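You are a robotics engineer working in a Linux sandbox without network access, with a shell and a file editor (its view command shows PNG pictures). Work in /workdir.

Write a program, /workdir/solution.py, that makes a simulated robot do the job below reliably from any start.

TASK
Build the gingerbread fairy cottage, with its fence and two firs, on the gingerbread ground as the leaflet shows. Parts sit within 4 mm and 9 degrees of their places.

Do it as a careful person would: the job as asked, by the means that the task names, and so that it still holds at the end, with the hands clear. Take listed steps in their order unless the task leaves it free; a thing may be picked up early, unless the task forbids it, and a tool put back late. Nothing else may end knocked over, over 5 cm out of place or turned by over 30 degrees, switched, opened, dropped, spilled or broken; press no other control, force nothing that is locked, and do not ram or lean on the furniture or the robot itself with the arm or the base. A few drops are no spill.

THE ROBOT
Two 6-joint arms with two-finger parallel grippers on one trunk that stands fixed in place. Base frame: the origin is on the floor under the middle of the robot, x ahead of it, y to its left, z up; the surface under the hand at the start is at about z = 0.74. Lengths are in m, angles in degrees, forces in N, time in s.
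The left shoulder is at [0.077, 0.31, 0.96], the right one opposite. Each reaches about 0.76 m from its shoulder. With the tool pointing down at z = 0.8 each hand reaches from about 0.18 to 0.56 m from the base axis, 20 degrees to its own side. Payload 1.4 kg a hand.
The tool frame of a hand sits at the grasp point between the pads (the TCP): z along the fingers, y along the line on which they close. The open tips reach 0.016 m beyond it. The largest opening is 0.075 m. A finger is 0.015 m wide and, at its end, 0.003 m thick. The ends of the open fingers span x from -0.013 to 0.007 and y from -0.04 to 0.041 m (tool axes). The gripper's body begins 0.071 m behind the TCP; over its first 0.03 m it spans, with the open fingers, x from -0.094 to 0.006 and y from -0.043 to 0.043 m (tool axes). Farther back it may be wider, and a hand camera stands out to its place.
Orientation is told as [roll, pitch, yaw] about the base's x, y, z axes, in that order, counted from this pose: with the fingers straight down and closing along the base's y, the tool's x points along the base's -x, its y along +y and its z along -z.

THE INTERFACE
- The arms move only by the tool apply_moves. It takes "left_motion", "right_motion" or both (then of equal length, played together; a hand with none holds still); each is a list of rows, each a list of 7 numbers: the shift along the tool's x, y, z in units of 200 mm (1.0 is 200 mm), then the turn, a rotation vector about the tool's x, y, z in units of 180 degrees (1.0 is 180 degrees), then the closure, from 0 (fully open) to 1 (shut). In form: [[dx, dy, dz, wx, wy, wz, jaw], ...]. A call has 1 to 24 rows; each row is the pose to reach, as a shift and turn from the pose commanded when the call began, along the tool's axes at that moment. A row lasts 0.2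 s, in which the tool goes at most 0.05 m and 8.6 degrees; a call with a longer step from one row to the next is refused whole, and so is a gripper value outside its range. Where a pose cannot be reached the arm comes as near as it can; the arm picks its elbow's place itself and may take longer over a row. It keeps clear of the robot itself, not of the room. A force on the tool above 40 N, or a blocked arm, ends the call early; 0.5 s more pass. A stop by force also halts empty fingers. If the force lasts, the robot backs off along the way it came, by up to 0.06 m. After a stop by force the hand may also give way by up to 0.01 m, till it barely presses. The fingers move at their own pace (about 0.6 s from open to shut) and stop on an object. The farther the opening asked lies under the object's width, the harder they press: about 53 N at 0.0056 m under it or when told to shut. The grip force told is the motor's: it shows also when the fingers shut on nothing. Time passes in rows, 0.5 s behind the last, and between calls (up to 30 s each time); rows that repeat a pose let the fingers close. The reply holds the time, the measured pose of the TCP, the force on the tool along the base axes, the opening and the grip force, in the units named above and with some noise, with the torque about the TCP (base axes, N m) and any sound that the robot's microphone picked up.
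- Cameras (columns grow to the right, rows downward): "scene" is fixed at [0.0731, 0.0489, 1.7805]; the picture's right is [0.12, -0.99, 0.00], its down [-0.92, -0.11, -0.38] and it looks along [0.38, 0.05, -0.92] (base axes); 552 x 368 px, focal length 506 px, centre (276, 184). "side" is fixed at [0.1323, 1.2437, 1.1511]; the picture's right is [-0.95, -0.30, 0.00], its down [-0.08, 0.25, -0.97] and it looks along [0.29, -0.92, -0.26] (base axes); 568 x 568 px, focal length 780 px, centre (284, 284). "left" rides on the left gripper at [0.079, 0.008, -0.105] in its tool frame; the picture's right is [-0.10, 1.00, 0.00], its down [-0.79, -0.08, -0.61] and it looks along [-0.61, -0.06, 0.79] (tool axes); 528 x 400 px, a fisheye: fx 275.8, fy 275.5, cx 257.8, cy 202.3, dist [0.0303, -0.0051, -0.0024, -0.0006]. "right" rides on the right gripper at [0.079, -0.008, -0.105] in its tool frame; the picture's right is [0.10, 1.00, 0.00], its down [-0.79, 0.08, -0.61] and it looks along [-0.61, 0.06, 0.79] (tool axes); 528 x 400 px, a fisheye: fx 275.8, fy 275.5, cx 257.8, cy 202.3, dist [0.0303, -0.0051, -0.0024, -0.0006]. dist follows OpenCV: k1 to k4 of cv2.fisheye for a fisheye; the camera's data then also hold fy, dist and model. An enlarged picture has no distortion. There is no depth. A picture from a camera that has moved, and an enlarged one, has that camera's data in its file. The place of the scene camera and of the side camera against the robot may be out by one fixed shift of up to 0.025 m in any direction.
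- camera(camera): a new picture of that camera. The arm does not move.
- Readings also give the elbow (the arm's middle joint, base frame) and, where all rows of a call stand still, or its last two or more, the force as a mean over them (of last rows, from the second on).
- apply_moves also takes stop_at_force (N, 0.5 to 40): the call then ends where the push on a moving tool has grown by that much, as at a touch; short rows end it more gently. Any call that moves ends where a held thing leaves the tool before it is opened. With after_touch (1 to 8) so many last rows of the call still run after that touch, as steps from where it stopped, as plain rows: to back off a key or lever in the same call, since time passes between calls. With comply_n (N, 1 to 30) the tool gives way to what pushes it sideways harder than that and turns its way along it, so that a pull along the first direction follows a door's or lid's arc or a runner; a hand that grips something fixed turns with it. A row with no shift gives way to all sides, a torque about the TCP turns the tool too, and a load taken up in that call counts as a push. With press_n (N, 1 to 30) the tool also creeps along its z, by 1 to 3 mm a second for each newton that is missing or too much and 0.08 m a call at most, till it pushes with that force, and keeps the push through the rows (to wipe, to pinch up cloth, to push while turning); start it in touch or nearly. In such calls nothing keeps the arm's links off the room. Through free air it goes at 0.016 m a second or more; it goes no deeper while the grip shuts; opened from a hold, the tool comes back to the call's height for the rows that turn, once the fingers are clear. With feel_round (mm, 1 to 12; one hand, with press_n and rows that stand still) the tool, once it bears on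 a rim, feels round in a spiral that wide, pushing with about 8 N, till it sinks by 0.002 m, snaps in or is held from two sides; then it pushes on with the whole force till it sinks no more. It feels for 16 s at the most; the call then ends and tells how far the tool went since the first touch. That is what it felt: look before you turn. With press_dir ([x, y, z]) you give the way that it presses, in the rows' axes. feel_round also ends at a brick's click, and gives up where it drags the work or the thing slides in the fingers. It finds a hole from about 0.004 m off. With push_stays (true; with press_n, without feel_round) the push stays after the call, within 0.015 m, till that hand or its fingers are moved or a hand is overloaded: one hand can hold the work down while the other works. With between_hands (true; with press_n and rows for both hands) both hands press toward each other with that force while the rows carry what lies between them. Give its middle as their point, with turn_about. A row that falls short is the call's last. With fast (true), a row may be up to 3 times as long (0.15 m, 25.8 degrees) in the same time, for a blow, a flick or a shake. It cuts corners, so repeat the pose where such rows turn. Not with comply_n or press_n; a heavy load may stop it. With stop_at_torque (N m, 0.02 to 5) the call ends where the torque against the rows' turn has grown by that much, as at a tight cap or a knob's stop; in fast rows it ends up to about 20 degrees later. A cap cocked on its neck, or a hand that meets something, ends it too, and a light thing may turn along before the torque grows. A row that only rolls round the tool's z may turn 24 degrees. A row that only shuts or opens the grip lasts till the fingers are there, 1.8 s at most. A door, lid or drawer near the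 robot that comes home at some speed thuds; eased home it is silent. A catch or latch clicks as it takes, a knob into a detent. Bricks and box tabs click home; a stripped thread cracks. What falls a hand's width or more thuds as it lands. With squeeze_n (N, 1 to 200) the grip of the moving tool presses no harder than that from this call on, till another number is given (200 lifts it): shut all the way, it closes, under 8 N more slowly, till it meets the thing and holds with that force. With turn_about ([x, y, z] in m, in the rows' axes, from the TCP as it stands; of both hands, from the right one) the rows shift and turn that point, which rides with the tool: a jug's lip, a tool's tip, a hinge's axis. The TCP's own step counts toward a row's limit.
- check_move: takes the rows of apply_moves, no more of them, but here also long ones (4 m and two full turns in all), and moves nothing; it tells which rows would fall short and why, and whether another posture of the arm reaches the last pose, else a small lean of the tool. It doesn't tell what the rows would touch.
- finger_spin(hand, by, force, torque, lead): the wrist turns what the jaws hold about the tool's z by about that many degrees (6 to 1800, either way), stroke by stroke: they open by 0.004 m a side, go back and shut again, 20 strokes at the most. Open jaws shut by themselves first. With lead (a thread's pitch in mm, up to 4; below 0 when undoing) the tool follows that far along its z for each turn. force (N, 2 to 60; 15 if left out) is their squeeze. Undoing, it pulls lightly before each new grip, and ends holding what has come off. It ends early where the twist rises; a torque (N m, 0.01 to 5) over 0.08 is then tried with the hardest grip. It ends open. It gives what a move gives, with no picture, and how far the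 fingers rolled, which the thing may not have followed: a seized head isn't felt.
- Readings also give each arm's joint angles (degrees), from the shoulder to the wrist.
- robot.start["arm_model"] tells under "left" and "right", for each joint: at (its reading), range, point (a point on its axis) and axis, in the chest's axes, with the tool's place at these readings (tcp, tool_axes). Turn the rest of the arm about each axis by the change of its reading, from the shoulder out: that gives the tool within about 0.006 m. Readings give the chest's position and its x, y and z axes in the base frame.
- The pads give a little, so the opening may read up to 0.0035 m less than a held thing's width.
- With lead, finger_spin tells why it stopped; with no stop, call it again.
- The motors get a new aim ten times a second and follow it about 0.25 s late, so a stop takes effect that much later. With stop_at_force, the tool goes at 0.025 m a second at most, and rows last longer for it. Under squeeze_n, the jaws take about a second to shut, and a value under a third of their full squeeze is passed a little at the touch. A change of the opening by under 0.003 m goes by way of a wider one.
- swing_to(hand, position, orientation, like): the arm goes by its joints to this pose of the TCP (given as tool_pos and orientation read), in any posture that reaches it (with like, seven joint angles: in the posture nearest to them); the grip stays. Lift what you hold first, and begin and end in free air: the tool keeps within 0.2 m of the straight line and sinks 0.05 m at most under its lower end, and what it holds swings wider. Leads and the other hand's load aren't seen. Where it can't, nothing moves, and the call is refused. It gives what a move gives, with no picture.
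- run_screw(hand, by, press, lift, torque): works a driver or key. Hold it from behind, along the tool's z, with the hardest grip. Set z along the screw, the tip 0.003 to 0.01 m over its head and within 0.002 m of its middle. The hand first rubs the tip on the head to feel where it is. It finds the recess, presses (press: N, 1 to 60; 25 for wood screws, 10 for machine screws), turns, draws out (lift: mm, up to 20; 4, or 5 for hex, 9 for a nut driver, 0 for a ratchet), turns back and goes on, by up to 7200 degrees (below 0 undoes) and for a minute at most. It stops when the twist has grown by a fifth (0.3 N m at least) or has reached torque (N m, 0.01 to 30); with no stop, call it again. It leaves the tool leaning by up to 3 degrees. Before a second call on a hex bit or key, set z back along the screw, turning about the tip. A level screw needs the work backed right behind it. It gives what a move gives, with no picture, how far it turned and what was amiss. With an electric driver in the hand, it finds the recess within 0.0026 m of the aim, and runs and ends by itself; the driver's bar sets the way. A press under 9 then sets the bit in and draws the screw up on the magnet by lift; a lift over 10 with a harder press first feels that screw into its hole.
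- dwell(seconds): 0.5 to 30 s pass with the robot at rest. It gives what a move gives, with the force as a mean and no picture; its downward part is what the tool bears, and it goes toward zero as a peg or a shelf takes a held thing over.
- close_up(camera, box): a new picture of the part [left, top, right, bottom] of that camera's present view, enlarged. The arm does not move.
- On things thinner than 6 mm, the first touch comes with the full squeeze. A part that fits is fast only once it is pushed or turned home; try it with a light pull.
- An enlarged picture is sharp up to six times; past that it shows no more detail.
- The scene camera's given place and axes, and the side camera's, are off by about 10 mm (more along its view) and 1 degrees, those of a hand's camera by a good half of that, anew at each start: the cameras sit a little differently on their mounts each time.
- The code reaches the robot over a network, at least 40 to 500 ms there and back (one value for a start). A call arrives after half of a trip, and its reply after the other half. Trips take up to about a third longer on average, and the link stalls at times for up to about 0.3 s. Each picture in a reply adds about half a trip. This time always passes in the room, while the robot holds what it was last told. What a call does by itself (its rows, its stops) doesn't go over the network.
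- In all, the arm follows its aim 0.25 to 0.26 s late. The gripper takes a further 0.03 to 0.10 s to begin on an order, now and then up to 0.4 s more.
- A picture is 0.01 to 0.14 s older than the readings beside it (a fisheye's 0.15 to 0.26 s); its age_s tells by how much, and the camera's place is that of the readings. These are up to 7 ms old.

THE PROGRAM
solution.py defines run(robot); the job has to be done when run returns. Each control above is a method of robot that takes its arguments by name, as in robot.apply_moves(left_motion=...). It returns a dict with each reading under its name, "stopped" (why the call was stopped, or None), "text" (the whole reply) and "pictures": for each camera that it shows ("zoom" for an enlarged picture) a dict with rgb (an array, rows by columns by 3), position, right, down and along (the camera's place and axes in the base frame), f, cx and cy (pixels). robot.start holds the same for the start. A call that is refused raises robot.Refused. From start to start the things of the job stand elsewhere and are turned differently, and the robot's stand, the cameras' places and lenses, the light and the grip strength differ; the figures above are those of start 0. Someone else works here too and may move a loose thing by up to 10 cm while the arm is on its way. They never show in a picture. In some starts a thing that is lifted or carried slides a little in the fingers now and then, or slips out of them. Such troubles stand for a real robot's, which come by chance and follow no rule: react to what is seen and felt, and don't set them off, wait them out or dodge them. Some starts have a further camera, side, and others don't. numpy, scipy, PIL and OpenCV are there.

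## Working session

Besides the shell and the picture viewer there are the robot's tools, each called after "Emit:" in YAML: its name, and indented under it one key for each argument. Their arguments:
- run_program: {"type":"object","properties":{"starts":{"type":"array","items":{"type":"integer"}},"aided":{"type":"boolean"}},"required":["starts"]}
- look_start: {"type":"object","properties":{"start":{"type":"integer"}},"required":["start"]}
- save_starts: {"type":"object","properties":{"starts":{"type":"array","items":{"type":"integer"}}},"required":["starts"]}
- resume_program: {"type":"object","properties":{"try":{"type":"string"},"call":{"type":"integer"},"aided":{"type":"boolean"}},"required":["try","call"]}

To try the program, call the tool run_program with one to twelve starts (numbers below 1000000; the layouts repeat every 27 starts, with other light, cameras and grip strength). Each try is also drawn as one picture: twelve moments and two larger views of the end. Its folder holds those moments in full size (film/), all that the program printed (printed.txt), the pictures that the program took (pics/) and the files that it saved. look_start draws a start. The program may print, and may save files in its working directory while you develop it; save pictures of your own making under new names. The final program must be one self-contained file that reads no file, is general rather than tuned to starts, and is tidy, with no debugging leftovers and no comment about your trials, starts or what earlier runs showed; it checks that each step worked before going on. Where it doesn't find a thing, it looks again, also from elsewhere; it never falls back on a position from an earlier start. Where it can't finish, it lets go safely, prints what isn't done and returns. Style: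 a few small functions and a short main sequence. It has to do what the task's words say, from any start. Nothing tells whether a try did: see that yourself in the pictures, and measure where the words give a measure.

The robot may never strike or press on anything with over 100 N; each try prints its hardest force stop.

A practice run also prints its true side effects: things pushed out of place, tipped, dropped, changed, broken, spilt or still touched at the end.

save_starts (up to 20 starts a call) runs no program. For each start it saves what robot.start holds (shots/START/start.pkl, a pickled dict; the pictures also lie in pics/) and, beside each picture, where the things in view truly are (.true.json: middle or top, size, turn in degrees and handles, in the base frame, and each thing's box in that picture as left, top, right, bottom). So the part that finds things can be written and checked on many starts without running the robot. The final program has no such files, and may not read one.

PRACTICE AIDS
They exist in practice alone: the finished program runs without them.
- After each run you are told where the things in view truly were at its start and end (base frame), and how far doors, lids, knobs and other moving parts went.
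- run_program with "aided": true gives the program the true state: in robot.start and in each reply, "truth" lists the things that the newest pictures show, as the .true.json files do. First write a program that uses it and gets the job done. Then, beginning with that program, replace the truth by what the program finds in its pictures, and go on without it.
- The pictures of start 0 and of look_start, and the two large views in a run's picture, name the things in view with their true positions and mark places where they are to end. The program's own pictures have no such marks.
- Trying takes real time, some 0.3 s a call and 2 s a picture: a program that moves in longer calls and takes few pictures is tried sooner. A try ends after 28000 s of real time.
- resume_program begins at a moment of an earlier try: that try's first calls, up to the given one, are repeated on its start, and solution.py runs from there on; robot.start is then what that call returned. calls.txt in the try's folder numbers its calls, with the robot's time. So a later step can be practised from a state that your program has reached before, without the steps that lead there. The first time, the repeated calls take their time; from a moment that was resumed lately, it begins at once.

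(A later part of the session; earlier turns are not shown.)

Emit:
run_program:
  starts: [4,2,8]
  aided: true

```text
start 4: the program ran to its end; ended at 1297 s after 501 calls; force stops 0; side effects: none; picture: runs/023_start4/film.png
truly, at the start (base frame, m): gingerbread ground middle [0.522, 0.049, 0.751], turned -90.0 degrees; doorway gable middle [0.659, 0.393, 0.811], turned -84.0 degrees; window gable middle [0.709, 0.398, 0.811], turned -84.0 degrees; cottage door middle [0.503, -0.226, 0.775], turned -79.0 degrees; cottage fence middle [0.521, -0.321, 0.771], turned -79.0 degrees; cottage wall middle [0.555, 0.383, 0.776], turned -84.0 degrees; forked fir half middle [0.554, -0.226, 0.788], turned -79.0 degrees; pointed fir half middle [0.603, -0.217, 0.792], turned -79.0 degrees; cottage wall middle [0.605, 0.388, 0.776], turned -84.0 degrees; forked fir half middle [0.573, -0.329, 0.788], turned -79.0 degrees; pointed fir half middle [0.623, -0.319, 0.792], turned -79.0 degrees; cottage roof middle [0.382, 0.487, 0.76], turned 64.0 degrees; cottage roof middle [0.388, 0.295, 0.76], turned 0.0 degrees; wafer ridge roll middle [0.354, -0.015, 0.746], turned 0.0 degrees; marble roof board middle [0.388, 0.37, 0.744], turned -90.0 degrees; moss brownie middle [0.438, -0.48, 0.758], turned -90.0 degrees
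truly, at the end (base frame, m): gingerbread ground middle [0.522, 0.049, 0.751], turned -90.0 degrees; doorway gable middle [0.546, 0.271, 0.776], turned -75.0 degrees; window gable middle [0.67, 0.393, 0.811], turned -86.0 degrees; cottage door middle [0.503, -0.226, 0.775], turned -79.0 degrees; cottage fence middle [0.521, -0.321, 0.771], turned -79.0 degrees; cottage wall middle [0.516, 0.381, 0.776], turned -85.0 degrees; forked fir half middle [0.554, -0.226, 0.788], turned -79.0 degrees; pointed fir half middle [0.603, -0.217, 0.792], turned -79.0 degrees; cottage wall middle [0.573, 0.386, 0.776], turned -85.0 degrees; forked fir half middle [0.573, -0.329, 0.788], turned -79.0 degrees; pointed fir half middle [0.623, -0.319, 0.792], turned -79.0 degrees; cottage roof middle [0.382, 0.487, 0.76], turned 64.0 degrees; cottage roof middle [0.388, 0.295, 0.76], turned 0.0 degrees; wafer ridge roll middle [0.394, -0.259, 0.754], turned -72.0 degrees; fir drying rack middle [0.564, -0.278, 0.749], turned -79.0 degrees; marble wafer board middle [0.397, -0.229, 0.748], turned -90.0 degrees
truly, parts that move: green brownie box right front ear turns from 90 (shut) to 0 (open) degrees: -0 at the start, -0 to -0 on the way, -0 at the end; green brownie box right side turns from 90 (shut) to 0 (open) degrees: -0 at the start, -0 to -0 on the way, -0 at the end; green brownie box right back ear turns from 90 (shut) to 0 (open) degrees: 0 at the start, 0 to 0 on the way, 0 at the end
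something is in the way of the fingers at the ground; trying again
something is in the way of the fingers at the ground; trying again
something is in the way of the fingers at the ground; trying again
something is in the way of the fingers at the ground; trying again
something is in the way of the fingers at the ground; trying again
the doorway gable slipped out of the left hand; trying again
the doorway gable is not to be found; trying again
the doorway gable is not to be found; trying again
the doorway gable is not to be found; trying again
end t=1297 calls=501 cpu=413 built=0

start 2: the program ran to its end; ended at 831 s after 385 calls; force stops 0; side effects: none; picture: runs/023_start2/film.png
truly, at the start (base frame, m): gingerbread ground middle [0.537, 0.172, 0.751], turned -176.0 degrees; doorway gable middle [0.605, 0.404, 0.811], turned -95.0 degrees; window gable middle [0.655, 0.4, 0.811], turned -95.0 degrees; cottage door middle [0.486, -0.133, 0.775], turned -82.0 degrees; cottage fence middle [0.5, -0.229, 0.771], turned -82.0 degrees; cottage wall middle [0.501, 0.412, 0.776], turned -95.0 degrees; forked fir half middle [0.537, -0.135, 0.788], turned -82.0 degrees; pointed fir half middle [0.586, -0.128, 0.792], turned -82.0 degrees; cottage wall middle [0.551, 0.408, 0.776], turned -95.0 degrees; forked fir half middle [0.552, -0.238, 0.788], turned -82.0 degrees; pointed fir half middle [0.602, -0.231, 0.792], turned -82.0 degrees; cottage roof middle [0.437, 0.607, 0.76], turned -98.0 degrees; cottage roof middle [0.376, 0.447, 0.76], turned -15.0 degrees; wafer ridge roll middle [0.604, -0.014, 0.746], turned -81.0 degrees; moss brownie middle [0.438, -0.38, 0.758], turned -90.0 degrees; green brownie box right front ear middle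 [0.395, -0.591, 0.741], turned to -0.0 degrees (shut 90.0, open 0.0)
truly, at the end (base frame, m): gingerbread ground middle [0.432, 0.063, 0.751], turned -171.0 degrees; doorway gable middle [0.484, 0.087, 0.815], turned -171.0 degrees; window gable middle [0.498, 0.008, 0.815], turned -171.0 degrees; cottage door middle [0.486, -0.133, 0.775], turned -82.0 degrees; cottage fence middle [0.5, -0.229, 0.771], turned -82.0 degrees; cottage wall middle [0.466, 0.417, 0.776], turned -96.0 degrees; forked fir half middle [0.537, -0.135, 0.788], turned -82.0 degrees; pointed fir half middle [0.586, -0.128, 0.792], turned -82.0 degrees; cottage wall middle [0.52, 0.411, 0.776], turned -96.0 degrees; forked fir half middle [0.552, -0.238, 0.788], turned -82.0 degrees; pointed fir half middle [0.602, -0.231, 0.792], turned -82.0 degrees; cottage roof middle [0.437, 0.607, 0.76], turned -98.0 degrees; cottage roof middle [0.376, 0.447, 0.76], turned -15.0 degrees; wafer ridge roll middle [0.358, -0.27, 0.746], turned -37.0 degrees; marble roof board middle [0.388, 0.47, 0.744], turned -90.0 degrees; gable drying rack middle [0.544, 0.409, 0.749], turned -96.0 degrees
truly, parts that move: green brownie box right front ear turns from 90 (shut) to 0 (open) degrees: -0 at the start, -0 to -0 on the way, -0 at the end; green brownie box inner wall turns from 90 (shut) to 0 (open) degrees: -0 at the start, -0 to -0 on the way, -0 at the end
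the doorway gable does not go in; trying again
the left arm was stopped: stopped in row 5 (left hand): the held thing left the tool; the commanded pose is now the measured one; trying again
the window gable slipped out of the left hand; trying again
the window gable slipped out of the left hand; trying again
no hand can bring the wall to its place; trying again
no hand can bring the wall to its place; trying again
no hand can bring the wall to its place; trying again
no hand can bring the wall to its place; trying again
no hand can bring the wall to its place; trying again
end t=831 calls=385 cpu=227 built=2 door[-0. -1.  0.]t0 wind[-2. -0.  0.]t0

start 8: the program ran to its end; ended at 311 s after 123 calls; force stops 0; side effects: none; picture: runs/023_start8/film.png
truly, at the start (base frame, m): gingerbread ground middle [0.476, 0.065, 0.751], turned -93.0 degrees; doorway gable middle [0.515, 0.381, 0.811], turned -100.0 degrees; window gable middle [0.564, 0.373, 0.811], turned -100.0 degrees; cottage door middle [0.476, -0.213, 0.775], turned -100.0 degrees; cottage fence middle [0.46, -0.308, 0.771], turned -100.0 degrees; cottage wall middle [0.412, 0.399, 0.776], turned -100.0 degrees; forked fir half middle [0.524, -0.231, 0.788], turned -100.0 degrees; pointed fir half middle [0.573, -0.239, 0.792], turned -100.0 degrees; cottage wall middle [0.461, 0.391, 0.776], turned -100.0 degrees; forked fir half middle [0.506, -0.333, 0.788], turned -100.0 degrees; pointed fir half middle [0.555, -0.342, 0.792], turned -100.0 degrees; cottage roof middle [0.284, 0.369, 0.76], turned -155.0 degrees; cottage roof middle [0.255, 0.217, 0.76], turned -176.0 degrees; wafer ridge roll middle [0.289, -0.143, 0.761], turned -78.0 degrees; moss brownie middle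 [0.338, -0.48, 0.758], turned -90.0 degrees; marble roof board middle [0.284, 0.331, 0.744], turned -91.0 degrees
truly, at the end (base frame, m): gingerbread ground middle [0.476, 0.065, 0.751], turned -93.0 degrees; doorway gable middle [0.515, 0.381, 0.811], turned -100.0 degrees; window gable middle [0.564, 0.373, 0.811], turned -100.0 degrees; cottage door middle [0.476, -0.213, 0.775], turned -100.0 degrees; cottage fence middle [0.46, -0.308, 0.771], turned -100.0 degrees; cottage wall middle [0.412, 0.399, 0.776], turned -100.0 degrees; forked fir half middle [0.524, -0.231, 0.788], turned -100.0 degrees; pointed fir half middle [0.573, -0.239, 0.792], turned -100.0 degrees; cottage wall middle [0.461, 0.391, 0.776], turned -100.0 degrees; forked fir half middle [0.506, -0.333, 0.788], turned -100.0 degrees; pointed fir half middle [0.555, -0.342, 0.792], turned -100.0 degrees; cottage roof middle [0.284, 0.369, 0.76], turned -155.0 degrees; cottage roof middle [0.255, 0.217, 0.76], turned -176.0 degrees; wafer ridge roll middle [0.289, -0.143, 0.761], turned -78.0 degrees; moss brownie middle [0.338, -0.48, 0.758], turned -90.0 degrees; marble roof board middle [0.284, 0.331, 0.744], turned -91.0 degrees
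truly, parts that move: green brownie box inner wall turns from 90 (shut) to 0 (open) degrees: -0 at the start, -0 to -0 on the way, -0 at the end
Stopped because not to be found: pointed fir half. Not built in: doorway gable, window gable, wall, wall, fence, door, roof, roof, ridge roll, forked fir half, forked fir half, pointed fir half, pointed fir half
end t=310 calls=123 cpu=80 built=0
```

```bash
cd /workdir; ./lg 023_start4 "STATE surveyed" 190 | grep -v "STATE\| pose " | head -75
```

```text
 108 272 measure True [108] wall [0.71] moved [-3.6 2.5 2.7 0.9 0.1 0.4]
 111 288 measure True [108, 111] wall [0.76 0.79] moved [0.8 -1.4 0.4 -1.5 0.1 0.1]
 114 294 stroke passed 1.8 sq 19.2/0 tool [0.2 -0.5 1.8 0.2 -0.2 0.2] F [-0.5, -0.8, 0.6]
 119 307 towed wall [-49.7 -5 -0.] [504.6 377.3 775.1] [array([-0.2, 0.7, -0.2, 0.3, 0 , -0.3]), array([0.2, 0 , 0.2, -0.3, 0 , 0.])]
 119 307 pull [-127.3 4.3 0.] [522.3 45.7] -90
 121 341 measure True [121] ridge roll [0.83] moved [-0.6 -0.2 -1.7 0.1 -0.1 0.]
 124 348 measure True [121, 124] ridge roll [0.82 0.84] moved [-0.4 0.7 -0.6 0 0 -0.]
 127 355 stroke passed 1.6 sq 24.9/0 tool [0.2 -0.1 1.6 0.1 0.1 0.1] F [-1.4, -0.6, 1.2]
 128 358 clasp -> 10.1 6.3
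 135 372 let_go right 50
 137 375 measure True [137] ground [0.85] moved [0.5 -0.1 0.1 0 -0.2 -0.2]
 140 381 measure True [137, 140] ground [0.85 0.75] moved [-2.5 -2.2 -1.3 -0.1 0.3 -0.]
 143 388 stroke passed -9.0 sq 74.6/0 tool [0.7 2.6 -9 -1.1 -0.2 -0.] F [-2.7, 2.4, 6.6]
 144 391 stroke passed -9.4 sq 74.6/0 tool [0.1 0.2 -9.4 -0.3 0 -0.2] F [-0.7, 0.8, 4.1]
 145 394 stroke passed -9.3 sq 74.6/0 tool [0.4 -0.6 -9.3 0.1 0.1 0.1] F [-1.3, 1.8, 3.6]
 146 396 approach TROUBLE something is in the way of the fingers at the ground
 146 396 tow TROUBLE something is in the way of the fingers at the ground
 146 396 RETRY something is in the way of the fingers at the ground; trying again
 146 396 pull [-125 2.3 0.] [520 47.7] -90
 148 426 measure True [148] ground [0.84] moved [0.7 3 1 0.1 -0.3 0.1]
 150 429 measure True [148, 150] ground [0.85 0.75] moved [-0.3 -3.2 -1 -0.1 0.2 -0.1]
 153 435 stroke passed -9.3 sq 74.6/0 tool [1.5 2.3 -9.3 -0.9 0 -0.3] F [0.6, 0.1, 4.0]
 154 438 stroke passed -9.3 sq 74.7/0 tool [-0.3 0.5 -9.3 -0.4 0 0.3] F [0.6, 0.7, 4.0]
 155 442 stroke passed -9.2 sq 74.6/0 tool [-0.4 0.1 -9.2 -0.2 -0.3 -0.3] F [4.5, -2.4, 5.0]
 156 443 approach TROUBLE something is in the way of the fingers at the ground
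 156 443 tow TROUBLE something is in the way of the fingers at the ground
 156 443 RETRY something is in the way of the fingers at the ground; trying again
 156 443 pull [-124.8 2.7 0.] [519.8 47.3] -90
 158 477 measure True [158] ground [0.83] moved [-0.4 2.7 0.9 0 -0.3 0.2]
 160 481 measure True [158, 160] ground [0.85 0.72] moved [2.9 -3.1 -0.9 -0.1 0.2 -0.4]
 163 488 stroke passed -11.0 sq 74.6/0 tool [-0.9 4.3 -11 -1.5 -0.1 -0.1] F [2.0, 1.0, 5.3]
 164 491 stroke passed -10.9 sq 74.6/0 tool [-0.6 0.1 -10.9 -0.2 0 -0.1] F [0.8, 0.8, 5.1]
 165 494 stroke passed -10.7 sq 74.6/0 tool [-1.1 0.1 -10.7 -0.1 -0.1 0.2] F [-0.8, 2.2, 4.6]
 166 496 approach TROUBLE something is in the way of the fingers at the ground
 166 496 tow TROUBLE something is in the way of the fingers at the ground
 166 496 RETRY something is in the way of the fingers at the ground; trying again
 166 496 pull [-94.4 5.2 0.] [519.4 44.8] -90
 168 529 measure True [168] ground [0.74] moved [-1.8 3 0.8 0.2 -0.1 0.2]
 170 532 measure True [168, 170] ground [0.75 0.75] moved [0.4 -2.3 -0.8 -0.1 0.1 -0.1]
 173 539 stroke passed -10.8 sq 74.6/0 tool [-1.5 4.3 -10.8 -1.6 -0.4 0.1] F [2.6, 1.0, 5.4]
 174 542 stroke passed -10.8 sq 74.6/0 tool [-0.8 0.9 -10.8 -0.4 0 -0.1] F [2.9, 1.1, 6.6]
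 175 545 stroke passed -10.8 sq 74.6/0 tool [-0.7 -0.6 -10.8 0.2 0 0.2] F [1.3, 1.0, 5.4]
 176 547 approach TROUBLE something is in the way of the fingers at the ground
 176 547 tow TROUBLE something is in the way of the fingers at the ground
 176 547 RETRY something is in the way of the fingers at the ground; trying again
 176 547 pull [-125.2 3.8 0.] [520.2 46.2] -90
 178 576 measure True [178] ground [0.74] moved [-1 3 0.7 0 -0.1 0.3]
 180 580 measure True [178, 180] ground [0.75 0.74] moved [1.7 -3.4 -0.7 -0.1 0.1 -0.3]
 183 586 stroke passed -11.1 sq 74.6/0 tool [-1 4.5 -11.1 -1.5 -0.4 -0.] F [-1.0, 2.2, 5.2]
 184 589 stroke passed -11.1 sq 74.6/0 tool [-0.3 -0.1 -11.1 -0.1 0.1 -0.] F [0.0, 1.1, 5.1]
 185 592 stroke passed -11.0 sq 74.6/0 tool [-0.5 0.8 -11 -0.4 0.1 0.1] F [0.4, 1.4, 4.6]
 186 594 approach TROUBLE something is in the way of the fingers at the ground
 186 594 tow TROUBLE something is in the way of the fingers at the ground
 186 594 RETRY something is in the way of the fingers at the ground; trying again
 188 597 measure True [188] doorway gable [0.82] moved [0.7 0.3 17.9 5.1 -1 0.4]
 188 597 plan doorway gable left w72 tips [0 87.3 4.2] z [0 -0.71 0.71] cost 2.0;
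 190 603 measure True [188, 190] doorway gable [0.82 0.69] moved [0.3 0.3 0.3 -0.1 -0.2 -0.1]
 193 609 stroke passed -1.3 sq 75.1/1 tool [-3.4 -1.2 -1.3 0.6 -0.3 0.2] F [-3.0, -0.4, 1.1]
 194 612 stroke passed -1.2 sq 75.1/1 tool [-3 0.5 -1.2 -0.3 -0.5 -0.1] F [-2.0, -0.7, 1.4]
 195 615 stroke passed -1.4 sq 75.1/0 tool [-2.7 0.9 -1.4 0.1 -0.4 -0.] F [-1.2, -0.6, 0.7]
 196 618 clasp -> 69.7 7.1
 200 627 carry_in TROUBLE the doorway gable slipped out of the left hand
 200 627 RETRY the doorway gable slipped out of the left hand; trying again
 202 630 measure True [202] ground [0.88] moved [-1.1 1.5 0 0 0 0.2]
 204 634 measure False [204] doorway gable [0.07] moved [0 0 0 0 0 0.]
 206 639 measure False [206, 204] doorway gable [0.05 0.14] moved [0 0 0 0 0 0.]
 208 645 measure False [208, 206, 204] doorway gable [0 0.04 0.14] moved [0 0 0 0 0 0.]
 212 656 identify doorway gable False left 1
 216 666 identify doorway gable False left 1
 236 704 identify doorway gable False left 1
 240 715 identify doorway gable False left 1
 244 726 identify doorway gable False left 1
 262 760 identify doorway gable False left 1
 266 768 identify doorway gable False left 1
 270 778 identify doorway gable False left 1
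```

```bash
cd /workdir; ./lg 023_start2 "STATE surveyed" 175 | grep -v "STATE\| pose " | sed 's/measure True//; s/ground \[.*moved/G/' | head -110 | cut -c1-150
```

```text
 84 195 pull [-112.7 -126 0.] [537.7 176.] -176
 86 228  [86] ridge roll [0.81] moved [-0.5 2.9 2.5 -0.6 0 -0.]
 89 235  [86, 89] ridge roll [0.81 0.81] moved [0.2 0.8 0.4 -0.2 0.1 0.]
 92 240 stroke passed 1.5 sq 25.1/0 tool [-0.1 0.3 1.5 -0.1 0.3 0.] F [-2.1, -0.9, 0.3]
 93 244 clasp -> 10.0 5.8
 100 257 let_go right 50
 102 260  [102] G [0.2 0.2 0 -0.3 0.1 -0.1]
 105 267  [102, 105] G [0.5 0 0.9 0.2 0 0.]
 108 272 stroke passed -0.4 sq 75.1/0 tool [-0.4 -1.8 -0.4 0.2 -0.3 0.1] F [-0.9, 0.7, 0.9]
 113 286 towed ground [-112.7 -126 0.] [426.3 50.9 754.8] [array([0 , 0.3, 0.1, -0.3, 0.2, 0.1]), array([0 , 0.7, 0.3, -0.4, 0 , -0.3])]
 115 290  [115] G [-5.1 -15.2 -0.9 0.1 0.2 6.]
 115 290 pull [0 0 0.] [430.3 66.5] -170
 117 321  [117] doorway gable [0.76] moved [0.4 0.7 0.4 -0.3 0 -0.1]
 117 321 plan doorway gable left w72 tips [0 86.6 3.5] z [0 -0.81 0.59] cost 1.5;
 119 324  [117, 119] doorway gable [0.76 0.69] moved [2 0 -1.4 0.1 0 0.]
 122 330 stroke passed 0.1 sq 75.1/0 tool [-0.2 -0.4 0.1 0.4 0.1 -0.] F [-2.3, -0.6, 0.7]
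 123 332 clasp -> 69.7 8.7
 128 342  [127, 128] doorway gable [0.56 0.85] moved [0 -0.6 7.5 2.3 0.5 0.1] G [-1.3 0.2 0.6 0 -0.3 -0.8]
 130 348 stroke passed 1.0 sq 69.0/5 load [-0.5 -1 -0.2 0.2 0.2 0.2] F [-1.2, -0.1, 2.8]
 131 349 start_in False [-0.4 13.8 1.5 -0.5 -0.3 -2.5] F [1.8, -0.6, 1.8]
 134 350  [133, 134] doorway gable [0.68 0.84] moved [0.1 0 -2 4.5 -0.2 0.1] G [-0.9 -1.1 0.1 0 0 0.2]
 136 355 stroke passed 0.5 sq 69.1/5 load [1.1 -0.4 1.1 -0.4 -0.2 0.1] F [0.1, 0.0, 1.4]
 137 356 start_in False [-0.1 13.8 0.7 -0.3 -0.2 -2.2] F [-1.6, -0.6, 2.1]
 140 358  [139, 140] doorway gable [0.66 0.87] moved [0 -0.1 -1 2.4 -0.2 0.2] G [-0.1 -0.5 -0.2 0 0 -0.]
 142 362 stroke passed 0.3 sq 69.1/5 load [0.6 -0.4 -1.2 0.2 0.1 -0.] F [-4.1, 1.0, 1.5]
 143 364 start_in False [1 14.2 2.5 -0.2 -0.2 -2.1] F [-1.2, 0.5, 0.8]
 146 365  [145, 146] doorway gable [0.65 0.85] moved [0 -0.1 -0.8 2.4 -0.1 0.1] G [0.7 1 0 0.1 0 -0.1]
 148 370 stroke passed 0.3 sq 69.1/5 load [-0.2 -0.3 0.4 -0.1 0 0.1] F [0.2, 1.0, 2.7]
 149 371 start_in False [-0.8 14.8 1.5 -0.3 -0.3 -2.4] F [2.8, -1.0, 1.6]
 152 373  [151, 152] doorway gable [0.67 0.83] moved [0 -0.2 -0.9 2.7 0 0.1] G [-0.4 -0.4 0.1 0 0 0.1]
 154 378 stroke passed 0.0 sq 69.1/5 load [0.1 0 2.2 -0.1 -0.2 0.1] F [2.5, -0.4, 2.5]
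 155 379 start_in False [0 14.3 1.2 -0.2 -0.3 -2.1] F [-1.8, -0.1, 0.8]
 158 380  [157, 158] doorway gable [0.65 0.85] moved [0 0 -0.5 2.5 0 -0.2] G [-0.8 -0.7 -0.1 0 0 -0.]
 160 385 stroke passed -0.2 sq 69.1/5 load [0.3 0.3 -0.7 -0.1 0.1 -0.1] F [-0.9, 0.6, 2.9]
 161 386 start_in False [1.7 14.2 1.6 -0.1 0 -2.1] F [-1.6, 0.5, 1.2]
 164 388  [163, 164] doorway gable [0.67 0.87] moved [-0.1 -0.1 -0.9 1.4 -0.1 -0.] G [0.9 0.5 0.1 -0.1 0 -0.1]
 166 393 stroke passed 0.3 sq 69.0/5 load [0 -0.2 0.8 -0.1 0.1 -0.] F [-1.3, 0.6, 2.0]
 167 394 start_in False [-0.4 14.5 0.2 -0.3 -0.2 -2.3] F [0.1, 0.6, 1.8]
 168 396 carry_in TROUBLE the doorway gable does not go in
 168 396 RETRY the doorway gable does not go in; trying again
 170 399  [170] G [-0.6 2.1 -1.7 0.1 -0.1 0.]
 170 399 plan doorway gable left w70 tips [0 86.4 -4.7] z [-0.01 -0.59 0.81] cost 0.8;
 175 408  [174, 175] doorway gable [0.72 0.84] moved [0 -0.2 -1.4 2.5 -0.1 0.2] G [1.6 -1.7 1.7 -0.1 0 -0.2]
 177 412 stroke passed 5.9 sq 69.0/5 load [-0.6 -6 -0.9 0.3 0.1 -0.4] F [0.0, 0.4, -0.4]
 178 414 start_in True [-0.1 7.8 -0.7 0.3 0.1 -2.2] F [0.2, 0.4, 0.1]
 179 416 push_home True [0 0.1 2.3 -0.6 -0.1 0.1] F [-0.2, 1.0, 2.4]
 181 416  [180, 181] doorway gable [0.64 0.83] moved [0 0 -0.7 1.6 0 -0.1] G [-0.1 -0.4 -0.4 0.1 0 0.]
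 181 416 seated doorway gable True [-0.3 1.1 1.1 1 0 0.1]
 185 421 let_go left 75
 187 421  [186, 187] doorway gable [0.64 0.85] moved [1.6 0.4 2.4 3.1 0.3 0.] G [-1.3 -0.8 0.5 0 0 0.1]
 187 421 seated doorway gable False [-0.1 1 4.4 4.1 0.2 0.1]
 189 425  [189, 186, 187] doorway gable [0.61 0.68 0.86] moved [0 0 -0.3 -0.1 -0.2 -0.] G [0 -0.2 0.1 0 0 0.1]
 189 425 seated doorway gable False [0 0.9 4.3 4 -0.1 0.1]
 191 429  [191, 189, 186, 187] doorway gable [0.6 0.6 0.67 0.86] moved [0 0 0 0.1 0 -0.] G [0 0 0 0 0 0.]
 191 429 seated doorway gable False [0 0.9 4.3 4 -0.1 0.]
 191 429 TRUE door[0 4 0.]t4
 193 433  [193] G [1 0.3 -0.2 -0.1 -0.1 0.6]
 197 441  [197, 195] doorway gable [0.71 0.78] moved [-1.3 -0.6 2.6 0 -0.5 -0.1] G [0.8 2 -0.5 0.1 0.2 -0.7]
 197 441 seated doorway gable False [0.5 0.7 4.4 4 -0.5 -0.1]
 200 447  [197, 195, 200] G [-2.2 -2.3 -0.1 -0.1 0 0.3]
 203 453 stroke passed 1.9 sq 69.8/0 tool [0.8 -0.4 1.9 0 -0.1 0.2] F [0.0, 0.3, 0.5]
 210 464 let_go left 50
 210 464 straightened doorway gable
 212 467  [212] G [2.1 0.7 -3.6 0 -0.1 -0.1]
 216 476  [216, 214] doorway gable [0.84 0.72] moved [-0.1 0.2 0.3 0 -0.3 0.] G [-1.7 -0.8 3.1 0 0 0.1]
 216 476 seated doorway gable True [0.1 0.9 0.4 0 -0.2 0.1]
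 216 476 seated doorway gable True [0.1 0.9 0.4 0 -0.2 0.1]
 218 480  [218] window gable [0.85] moved [-0.3 -1.2 -0.4 -0.4 0 -0.1]
 218 480 plan window gable left w72 tips [0 87.3 -4.2] z [0 -0.71 -0.71] cost 2.3;
 220 484  [218, 220] window gable [0.88 0.89] moved [-1.9 2.6 0.3 0.3 0 -0.]
 223 490 stroke passed -3.2 sq 74.9/0 tool [-2.1 -0.2 -3.2 0.2 -0.3 -0.1] F [-3.8, 0.4, 1.7]
 224 493 stroke passed -0.2 sq 74.9/0 tool [2.6 -1 -0.2 0 0.3 0.] F [-2.4, -0.2, 1.8]
 225 496 stroke passed -0.8 sq 74.9/0 tool [-1.3 -0.3 -0.8 -0.1 -0.1 0.1] F [-3.1, -0.5, -0.2]
 226 498 clasp -> 70.4 4.0
 231 508  [231] G [3.5 -2.2 -0.7 0 -0.2 -0.6]
 231 508 plan window gable left w9 tips [0 88.7 -4.6] z [0 -0.71 -0.71] cost 0.7;
 233 515 carry_in TROUBLE the window gable slipped out of the left hand
 233 515 RETRY the window gable slipped out of the left hand; trying again
 235 518  [235] G [-3.8 3.2 1.6 0 0.3 0.6]
 239 525 measure False [239, 237] window gable [0.01 0.] moved [0 0 0 0 0 0.] G [0 0 0 0 0 0.]
 241 531 measure False [241, 239, 237] window gable [0.04 0.02 0.] moved [0 0 0 0 0 0.] G [0 0 0 0 0 0.]
 243 536 measure False [243, 241, 239, 237] window gable [0.01 0 0 0.] moved [0 0 0 0 0 0.] G [0 0 0 0 0 0.]
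 247 545 identify window gable False left 4
 249 550 identify door True left 3
 251 554 identify forked fir half True left 2
 255 563 identify window gable False left 2
 257 569 identify pointed fir half True left 1
 261 579 identify window gable True left 0
 263 582  [263] window gable [0.78] moved [0 1.4 0.2 0.2 0.2 -0.1]
 263 582 plan window gable left w72 tips [0 87.3 -4.2] z [0 -0.71 -0.71] cost 2.8;
 266 589  [263, 266] window gable [0.79 0.9] moved [-1.4 1.6 -0.5 0.3 -0.1 -0.1]
 269 594 stroke passed -2.8 sq 75.1/0 tool [-0.6 -1.3 -2.8 0.4 0.1 -0.] F [-5.8, -1.4, 0.2]
 270 597 stroke passed -1.4 sq 75.1/0 tool [-1.1 0.1 -1.4 -0.1 -0.4 -0.1] F [-1.9, -1.0, 1.4]
 271 600 clasp -> 69.0 7.3
 276 610  [275, 276] window gable [0.68 0.71] moved [0 -3.4 -0.3 2.8 0.5 0.2] G [1.5 1.6 -0.4 0.1 -0.1 -0.3]
 281 618 carry_in TROUBLE the window gable slipped out of the left hand
 281 618 RETRY the window gable slipped out of the left hand; trying again
 283 621  [283] G [-1.4 -2 1.2 -0.1 0.1 0.5]
 285 625  [285] window gable [0.86] moved [11.2 -35.9 15.6 -3 1.1 4.2]
 285 625 seated window gable True [0 -1.2 -0.9 0.6 -0.4 -0.]
 285 625 seated window gable True [0 -1.2 -0.9 0.6 -0.4 -0.]
 289 635  [289, 287] doorway gable [0.75 0.71] moved [-1.4 -1.4 -3.8 -6.9 -0.4 -0.3] G [0.8 1.4 -0.6 0 -0.1 -0.3]
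 289 635 seated doorway gable False [-0.7 0.1 -5.1 -6.9 -0.3 -0.1]
 292 643  [289, 287, 292] G [-0.5 -0.3 -0.4 0 0 -0.1]
 295 649 stroke passed 5.1 sq 71.7/0 tool [2.5 0.3 5.1 0 0.2 0.2] F [2.2, -0.8, 0.2]
 296 652 stroke passed 1.6 sq 71.7/0 tool [-1.6 -0.5 1.6 -0.1 -0.3 -0.2] F [-0.2, 0.3, 0.5]
 303 663 let_go left 50
 303 663 straightened doorway gable
 305 667  [305] G [-0.1 -0.7 -2.1 0 -0.1 0.4]
 309 678  [309, 307] doorway gable [0.75 0.7] moved [-2 4.5 4.9 -0.2 -0.8 0.2] G [0.9 1.9 1.6 0 0.1 -0.4]
```

```bash
cd /workdir; ./lg 023_start8 "STATE learnt" 150 | grep "pointed\|forked\|fence\|door " | head -40; cat src/30_vision.py
```

```text
 43 119 pose fence [37] [667.7 393.2 766.8] 1.52 0.27
 53 149 pose fence [53] [460.8 -305.8 771.] 1.97 0.76
 55 153 pose fence [53, 55] [459.6 -306.8 771.5] 1.87 0.68
 55 153 identify fence True left 7
 55 153 pose door [53] [478.8 -209.6 772.2] 1.65 0.73
 57 158 pose door [53, 57] [479.1 -211.9 771.5] 1.18 0.79
 57 158 identify door True left 6
 57 158 pose forked fir half [53] [508.5 -332.1 785.5] 1.57 0.59
 59 163 pose forked fir half [53, 59] [508.3 -331.4 786.8] 1.14 0.71
 59 163 pose pointed fir half [53, 59] [508.2 -331.6 798.9] 1.08 0.59
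 59 163 identify forked fir half True left 5
 59 163 pose forked fir half [53] [526.2 -228.3 786.1] 1.52 0.56
 61 168 pose forked fir half [53, 61] [524.9 -228 788.3] 1.12 0.70
 61 168 pose pointed fir half [53, 61] [580.9 -242.2 783.2] 1.12 0.38
 61 168 identify forked fir half True left 4
 61 168 pose pointed fir half [53] [559.6 -340.8 787.6] 1.21 0.40
 63 172 pose pointed fir half [53, 63] [558 -340.1 790.1] 0.95 0.58
 63 172 identify pointed fir half True left 3
 93 234 pose pointed fir half [93] [586.5 -232 786.6] 0.96 0.36
 95 239 identify pointed fir half False left 1
 105 260 identify pointed fir half False left 1
 107 264 pose pointed fir half [107] [576.3 -238.2 789.] 0.87 0.36
 109 269 pose pointed fir half [107, 109] [584.7 -229.1 783.6] 0.96 0.32
 109 269 identify pointed fir half False left 1
 115 285 pose pointed fir half [115] [581.4 -261.1 789.4] 0.83 0.36
 117 292 pose pointed fir half [115, 117] [575.5 -236.6 790.2] 0.85 0.48
 117 292 identify pointed fir half False left 1
 121 300 survey TROUBLE not to be found: pointed fir half
# ---------------------------------------------------------------- measuring in pictures

# log(red / green) and log(green / blue) of each material under neutral light, and how far they may stray
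COLOURS = dict(ginger=(0.42, 0.42, 0.16), red=(0.73, 0.16, 0.22), fir=(-0.26, 0.48, 0.14), lawn=(-0.1, 0.52, 0.14),
               cocoa=(0.33, 0.18, 0.12), wafer=(0.19, 0.48, 0.11))
DENTED = dict(COLOURS, red=(0.64, 0.19, 0.24), fir=(-0.17, 0.44, 0.18))  # the same once fingers have left their mark
FIRM = np.zeros(3)  # the squash of a thing that no hand has gripped


class View:
    """An undistorted picture with the pose of its camera, and the hands and other things that may hide something."""

    def __init__(self, picture, T, target, hands=(), colours=COLOURS):
        self.T, self.f, self.centre = T, float(picture["f"]), np.float32([picture["cx"], picture["cy"]])
        self.range, self.colours = norm(target - T[:3, 3]), colours
        self.hands = self.blockers = list(hands)
        rgb = cv2.GaussianBlur(np.float32(picture["rgb"]), (0, 0), 0.8)
        red, green, blue = cv2.split(np.log(rgb + 3))
        self.layers = cv2.merge([red - green, green - blue, green / 2, np.log(rgb[..., 2] + 30)])

    def pixels(self, seen):
        """Where points of the camera's frame show."""
        return self.centre + self.f * seen[..., :2] / np.maximum(seen[..., 2:], 1)


def sample(image, pixels):
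    pixels = np.float32(pixels)
    return cv2.remap(image, pixels[..., 0], pixels[..., 1], cv2.INTER_LINEAR)


def likeness(layers, colour):
    """From 0 to 1, how well a colour matches a material."""
    *wanted, leeway = colour
    return 1 / (1 + (norm(layers[..., :2] - np.float32(wanted)) / leeway) ** 4)


def in_sight(eye, points, blockers):
    """Which points no blocker hides. A blocker is a shape with its pose."""
    free = np.ones(len(points), bool)
    for shape, T in blockers:
        local = put(inv(T), np.r_[points, [eye]])
        start, way, length = local[:-1], unit(local[-1] - local[:-1]), norm(local[-1] - local[:-1]) - 35
        nearest = np.einsum("ni,ni->n", shape.middle - start, way)
        near = np.nonzero(free & (norm(start + nearest[:, None] * way - shape.middle) < shape.radius))[0]
        steps = (nearest[near, None] + np.arange(-shape.radius, shape.radius, 5)).clip(3, length[near, None])
        free[near] = shape.distance(start[near, None] + steps[..., None] * way[near, None]).min(1) > -1
    return free


def features(shape, T, eye, blockers, every=1):
    """The icing and the outlines that show from the eye: (is icing, colour, rows of place, direction, outward).

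    Left out are outlines with icing in front of them, and a foot that may stand in a rack.
    """
    local = put(inv(T), eye[None])[0]
    facing = np.einsum("ni,ni->n", shape.icing[:, 2], unit(local - shape.icing[:, 0]))
    groups = [(True, shape.prisms[0].colour, shape.icing[facing > 0.2][::every])]
    beads = shape.icing[facing > -0.02, 0][::every] - local
    for prism, edges in zip(shape.prisms, shape.edges):
        outline = edges[np.einsum("nki,ni->nk", edges[:, 2:], local - edges[:, 0]).prod(1) < 0][::every]
        rays = outline[:, 0] - local
        depth = unit(rays) @ beads.T
        outline = outline[~np.any((norm(beads) ** 2 - depth ** 2 < 2 ** 2) & (depth < norm(rays)[:, None]), 1)]
        groups.append((False, prism.colour, np.concatenate([outline[:, :2], outline[:, 2:].sum(1, keepdims=True)], 1)))
    points = put(T, np.concatenate([rows[:, 0] for _, _, rows in groups]))
    standing = put(T, shape.cloud)[:, 2].max() > LAWN + 25
    free = in_sight(eye, points, blockers) & (points[:, 2] > (RACK + 1) * standing)
    shares = np.split(free, np.cumsum([len(rows) for _, _, rows in groups]))
    return [(icing, colour, rows[share]) for (icing, colour, rows), share in zip(groups, shares) if share.any()]


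def insight(shape, T, eye, blockers):
    """What a picture from the eye would tell about a pose, as an information matrix."""
    total, local = np.zeros((6, 6)), put(inv(T), eye[None])[0]
    for icing, _, rows in features(shape, T, eye, blockers, every=4):
        across = unit(np.cross(rows[:, 1], local - rows[:, 0]))
        J = np.c_[across, np.cross(rows[:, 0] - shape.middle, across) / shape.radius]
        total += J.T @ J * (1 if icing else 0.4)
    return total * 300 / norm(local - shape.middle)


def trace(view, seen, icing, colour, rows, reach):
    """Seeks each feature across its line, up to reach from where the pose seen from the camera puts it.

    Gives rows of the place on the shape, the line's normal in the picture and the pixel found,
    and how many features lie in the picture at all.
    """
    place = put(seen, rows[:, 0])
    pixel, ahead, outward = (view.pixels(place + step) for step in
                             (0, rows[:, 1] @ seen[:3, :3].T, rows[:, 2] @ seen[:3, :3].T))
    normal = unit(ahead - pixel) @ np.array([[0, 1], [-1, 0]])
    normal *= np.where(np.einsum("ni,ni->n", normal, outward - pixel) < 0, -1, 1)[:, None]
    shown = np.all((pixel > 4) & (pixel < np.array(view.layers.shape[1::-1]) - 5), 1)
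    if not shown.any():
        return np.zeros((0, 7)), 0
    rows, pixel, normal = rows[shown], pixel[shown], normal[shown]
    step = max(0.25 * view.f / np.median(place[:, 2]), 0.4)  # pixels for a quarter of a mm
    span = 8 if icing else 5
    count = round(4 * reach) + span
    offsets = np.arange(-count, count + 1) * step
    profile = sample(view.layers, pixel[:, None] + offsets[:, None] * normal[:, None])
    match = likeness(profile, view.colours[colour])
    before, here, after = np.s_[:, :-2 * span], np.s_[:, span:-span], np.s_[:, 2 * span:]
    if icing:
        bright = gaussian_filter1d(profile[..., 3], 2, axis=1)
        gate = (bright[here] - np.maximum(bright[before], bright[after])) * np.maximum(match[before], match[after]) / 0.3
        strength = bright[here]
    else:
        strength = norm(gaussian_filter1d(profile[..., :3], 1.5, axis=1, order=1))[here]
        gate = match[before] - match[after] / (1 + (norm(profile[before] - profile[after]) / 0.45) ** 4)
    peak = (strength[:, 1:-1] >= strength[:, :-2]) & (strength[:, 1:-1] > strength[:, 2:]) & (gate[:, 1:-1] > 0.3)
    offsets = offsets[span:-span]
    merit = peak * np.minimum(gate[:, 1:-1], 1) * (2 - np.abs(offsets[1:-1]) / offsets[-1])
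    found = np.nonzero(peak.any(1))[0]
    best = merit[found].argmax(1) + 1
    a, b, c = (strength[found, best + k] for k in (-1, 0, 1))
    offset = offsets[best] + step * 0.5 * (a - c) / (a - 2 * b + c)
    return np.c_[rows[found, 0], normal[found], pixel[found] + offset[:, None] * normal[found]], len(rows)


def misses(view, seen, traced):
    """By how many mm the traced features miss, and how that changes with the thing's pose and size and the camera's pose."""
    place, normal = put(seen, traced[:, :3]), traced[:, 3:5]
    miss = np.einsum("ni,ni->n", view.pixels(place) - traced[:, 5:], normal) * place[:, 2] / view.f
    slope = np.c_[normal, -np.einsum("ni,ni->n", normal, place[:, :2]) / place[:, 2]]
    own, point = slope @ unit(seen[:3, :3].T).T, traced[:, :3] * norm(seen[:3, :3].T)
    return miss, np.c_[own, np.radians(np.cross(point, own)), own * point, -slope, -np.radians(np.cross(place, slope))]


def fit(things, views, reaches=(5, 4, 3, 2, 1.5, 1, 1)):
    """Adjusts things and cameras together until the shapes lie on the pictures; the last camera stays as it is.

    things: for each its shape, its presumed pose, how far that may be off (six numbers, own axes)
    and by what share it may be squashed along each axis. Each picture's blur may shift all outlines a little.
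    Gives the poses, and for each thing and view the share of its features that agree.
    """
    shapes, count = [thing[0] for thing in things], len(things)
    poses = presumed = np.array([thing[1] for thing in things] + [view.T for view in views])
    doubts = np.full((len(poses), 9), 1e-4)
    doubts[:count] += [np.r_[off, squash] for _, _, off, squash in things]
    extra = usual = -0.5 * doubts[:, 6:]  # the strain of a thing, the blur of a picture
    doubts[count:-1, :6], doubts[count:, 6] = (1.5, 1.5, 1.5, 0.3, 0.3, 0.3), 0.2
    groups = [(k, count + j, group) for k, shape in enumerate(shapes) for j, view in enumerate(views)
              for group in features(shape, poses[k], view.T[:3, 3], [*zip(shapes, poses), *view.blockers])]

    def seen(k, j):
        return views[j - count], inv(poses[j]) @ poses[k] * np.exp([*extra[k], 0])

    for reach in reaches:
        traces = [(k, j, not group[0], *trace(*seen(k, j), *group, reach)) for k, j, group in groups]
        for _ in range(3):
            H, g = np.diag(doubts.ravel() ** -2), (np.c_[gap(presumed, poses), extra - usual] / doubts ** 2).ravel()
            agree, shown = np.zeros((count, len(views))), np.full((count, len(views)), 20.0)
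            for k, j, outline, traced, number in traces:
                miss, J = misses(*seen(k, j), traced)
                miss, J = miss + outline * extra[j, 0], np.c_[J, np.full(len(J), outline)]
                at, weighted = np.r_[9 * k:9 * k + 9, 9 * j:9 * j + 7], J.T * (2 / (1 + (miss / (0.35 * reach)) ** 2) ** 2)
                H[np.ix_(at, at)] += weighted @ J
                g[at] += weighted @ miss
                agree[k, j - count] += np.sum(np.abs(miss) < 0.6)
                shown[k, j - count] += number
            change = -np.linalg.solve(H, g).reshape(-1, 9)
            poses, extra = poses @ nudge(change[:, :6]), extra + change[:, 6:]
    return poses[:count], agree / shown


# ---------------------------------------------------------------- seeking in pictures

def unexplained(view):
    """A mask of the pixels that no blocker covers."""
    mask = np.ones(view.layers.shape[:2], np.uint8)
    for shape, T in view.blockers:
        for cover in shape.covers:
            seen = put(inv(view.T) @ T, cover)
            if seen[:, 2].min() > 20:
                cv2.fillPoly(mask, [np.int32(view.pixels(seen))], 0)
    return cv2.erode(mask, np.ones((3, 3), np.uint8))


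def hints(view, shape):
    """Maps of a picture for a shape's probes (its material, its second material, icing), and its pixels to the mm."""
    scale = view.f / view.range
    kernel = np.ones((2 * round(2 * scale) + 3,) * 2, np.uint8)
    lines = cv2.morphologyEx(view.layers[..., 3], cv2.MORPH_TOPHAT, kernel)
    maps = [likeness(view.layers, view.colours[prism.colour]) for prism in (shape.prisms[0], shape.prisms[-1])]
    maps[0] = cv2.morphologyEx(maps[0], cv2.MORPH_CLOSE, kernel)
    maps.append((lines / 0.35).clip(0, 1) * maps[0])
    return cv2.merge(maps) * unexplained(view)[..., None], scale


def guesses(view, shape, rests, count=30000):
    """Poses that put a point of the shape on a pixel of its colour; rests are its poses but for place and heading."""
    rows, columns = np.nonzero(hints(view, shape)[0][..., 0] > 0.6)
    if len(rows) < 30:
        return np.zeros((0, 4, 4))
    rays = lifted((np.c_[columns, rows] - view.centre)[RANDOM.integers(len(rows), size=count)] / view.f, 1) @ view.T[:3, :3].T
    poses = spin(Z, RANDOM.uniform(0, 360, count)) @ RANDOM.choice(rests, count)
    points = put(poses, RANDOM.choice(shape.probes[shape.probes[:, 3] > 0, :3], (count, 1)))[:, 0]
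    poses[:, :3, 3] += view.T[:3, 3] + rays * (points[:, 2:] - view.T[2, 3]) / np.minimum(rays[:, 2:], -0.1) - points
    return poses


def rating(shape, poses, views, maps, every):
    """How well the shape's probes, in each of the poses, match the pictures."""
    points, weights = shape.probes[::every, :3], shape.probes[::every, 3:] * every
    total = np.zeros(len(poses))
    for view, image in zip(views, maps):
        for first in range(0, len(poses), 2000):
            seen = np.float32(inv(view.T) @ poses[first:first + 2000])
            seen[np.einsum("ni,ni->n", seen[:, :3, 2], seen[:, :3, 3]) > 0, :, 2] *= -1  # the face towards the camera
            found = sample(image, view.pixels(put(seen, points)))
            total[first:first + 2000] += found.reshape(len(seen), -1) @ weights.ravel()
    return total / len(views)


def seek(shape, poses, spread, views):
    """The best few poses that can be bred from the given ones, varied by spread along their own axes."""
    sharp = [hints(view, shape) for view in views]
    for blur, rounds in (3, ((7, 1500, 0), (2, 200, 1), (2, 100, 0.6))), (1, ((1, 60, 0.5), (1, 30, 0.3), (1, 6, 0.15))):
        maps = [cv2.GaussianBlur(image, (0, 0), blur * scale) for image, scale in sharp]
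        for every, keep, scale in rounds:
            if scale:
                changes = nudge(RANDOM.normal(size=(1500 // len(poses) + 1, len(poses), 6)) * spread * scale)
                poses = np.r_[poses, (poses @ changes).reshape(-1, 4, 4)]
            poses = poses[np.argsort(-rating(shape, poses, views, maps, every))]
            cells = np.round(put(poses, shape.middle[None])[:, 0] / 12)
            _, firsts = np.unique(cells, axis=0, return_index=True)
            poses = poses[np.union1d(np.sort(firsts)[:keep // 2], np.arange(min(keep // 2, len(poses))))]
    return poses, rating(shape, poses, views, maps, 1)
```

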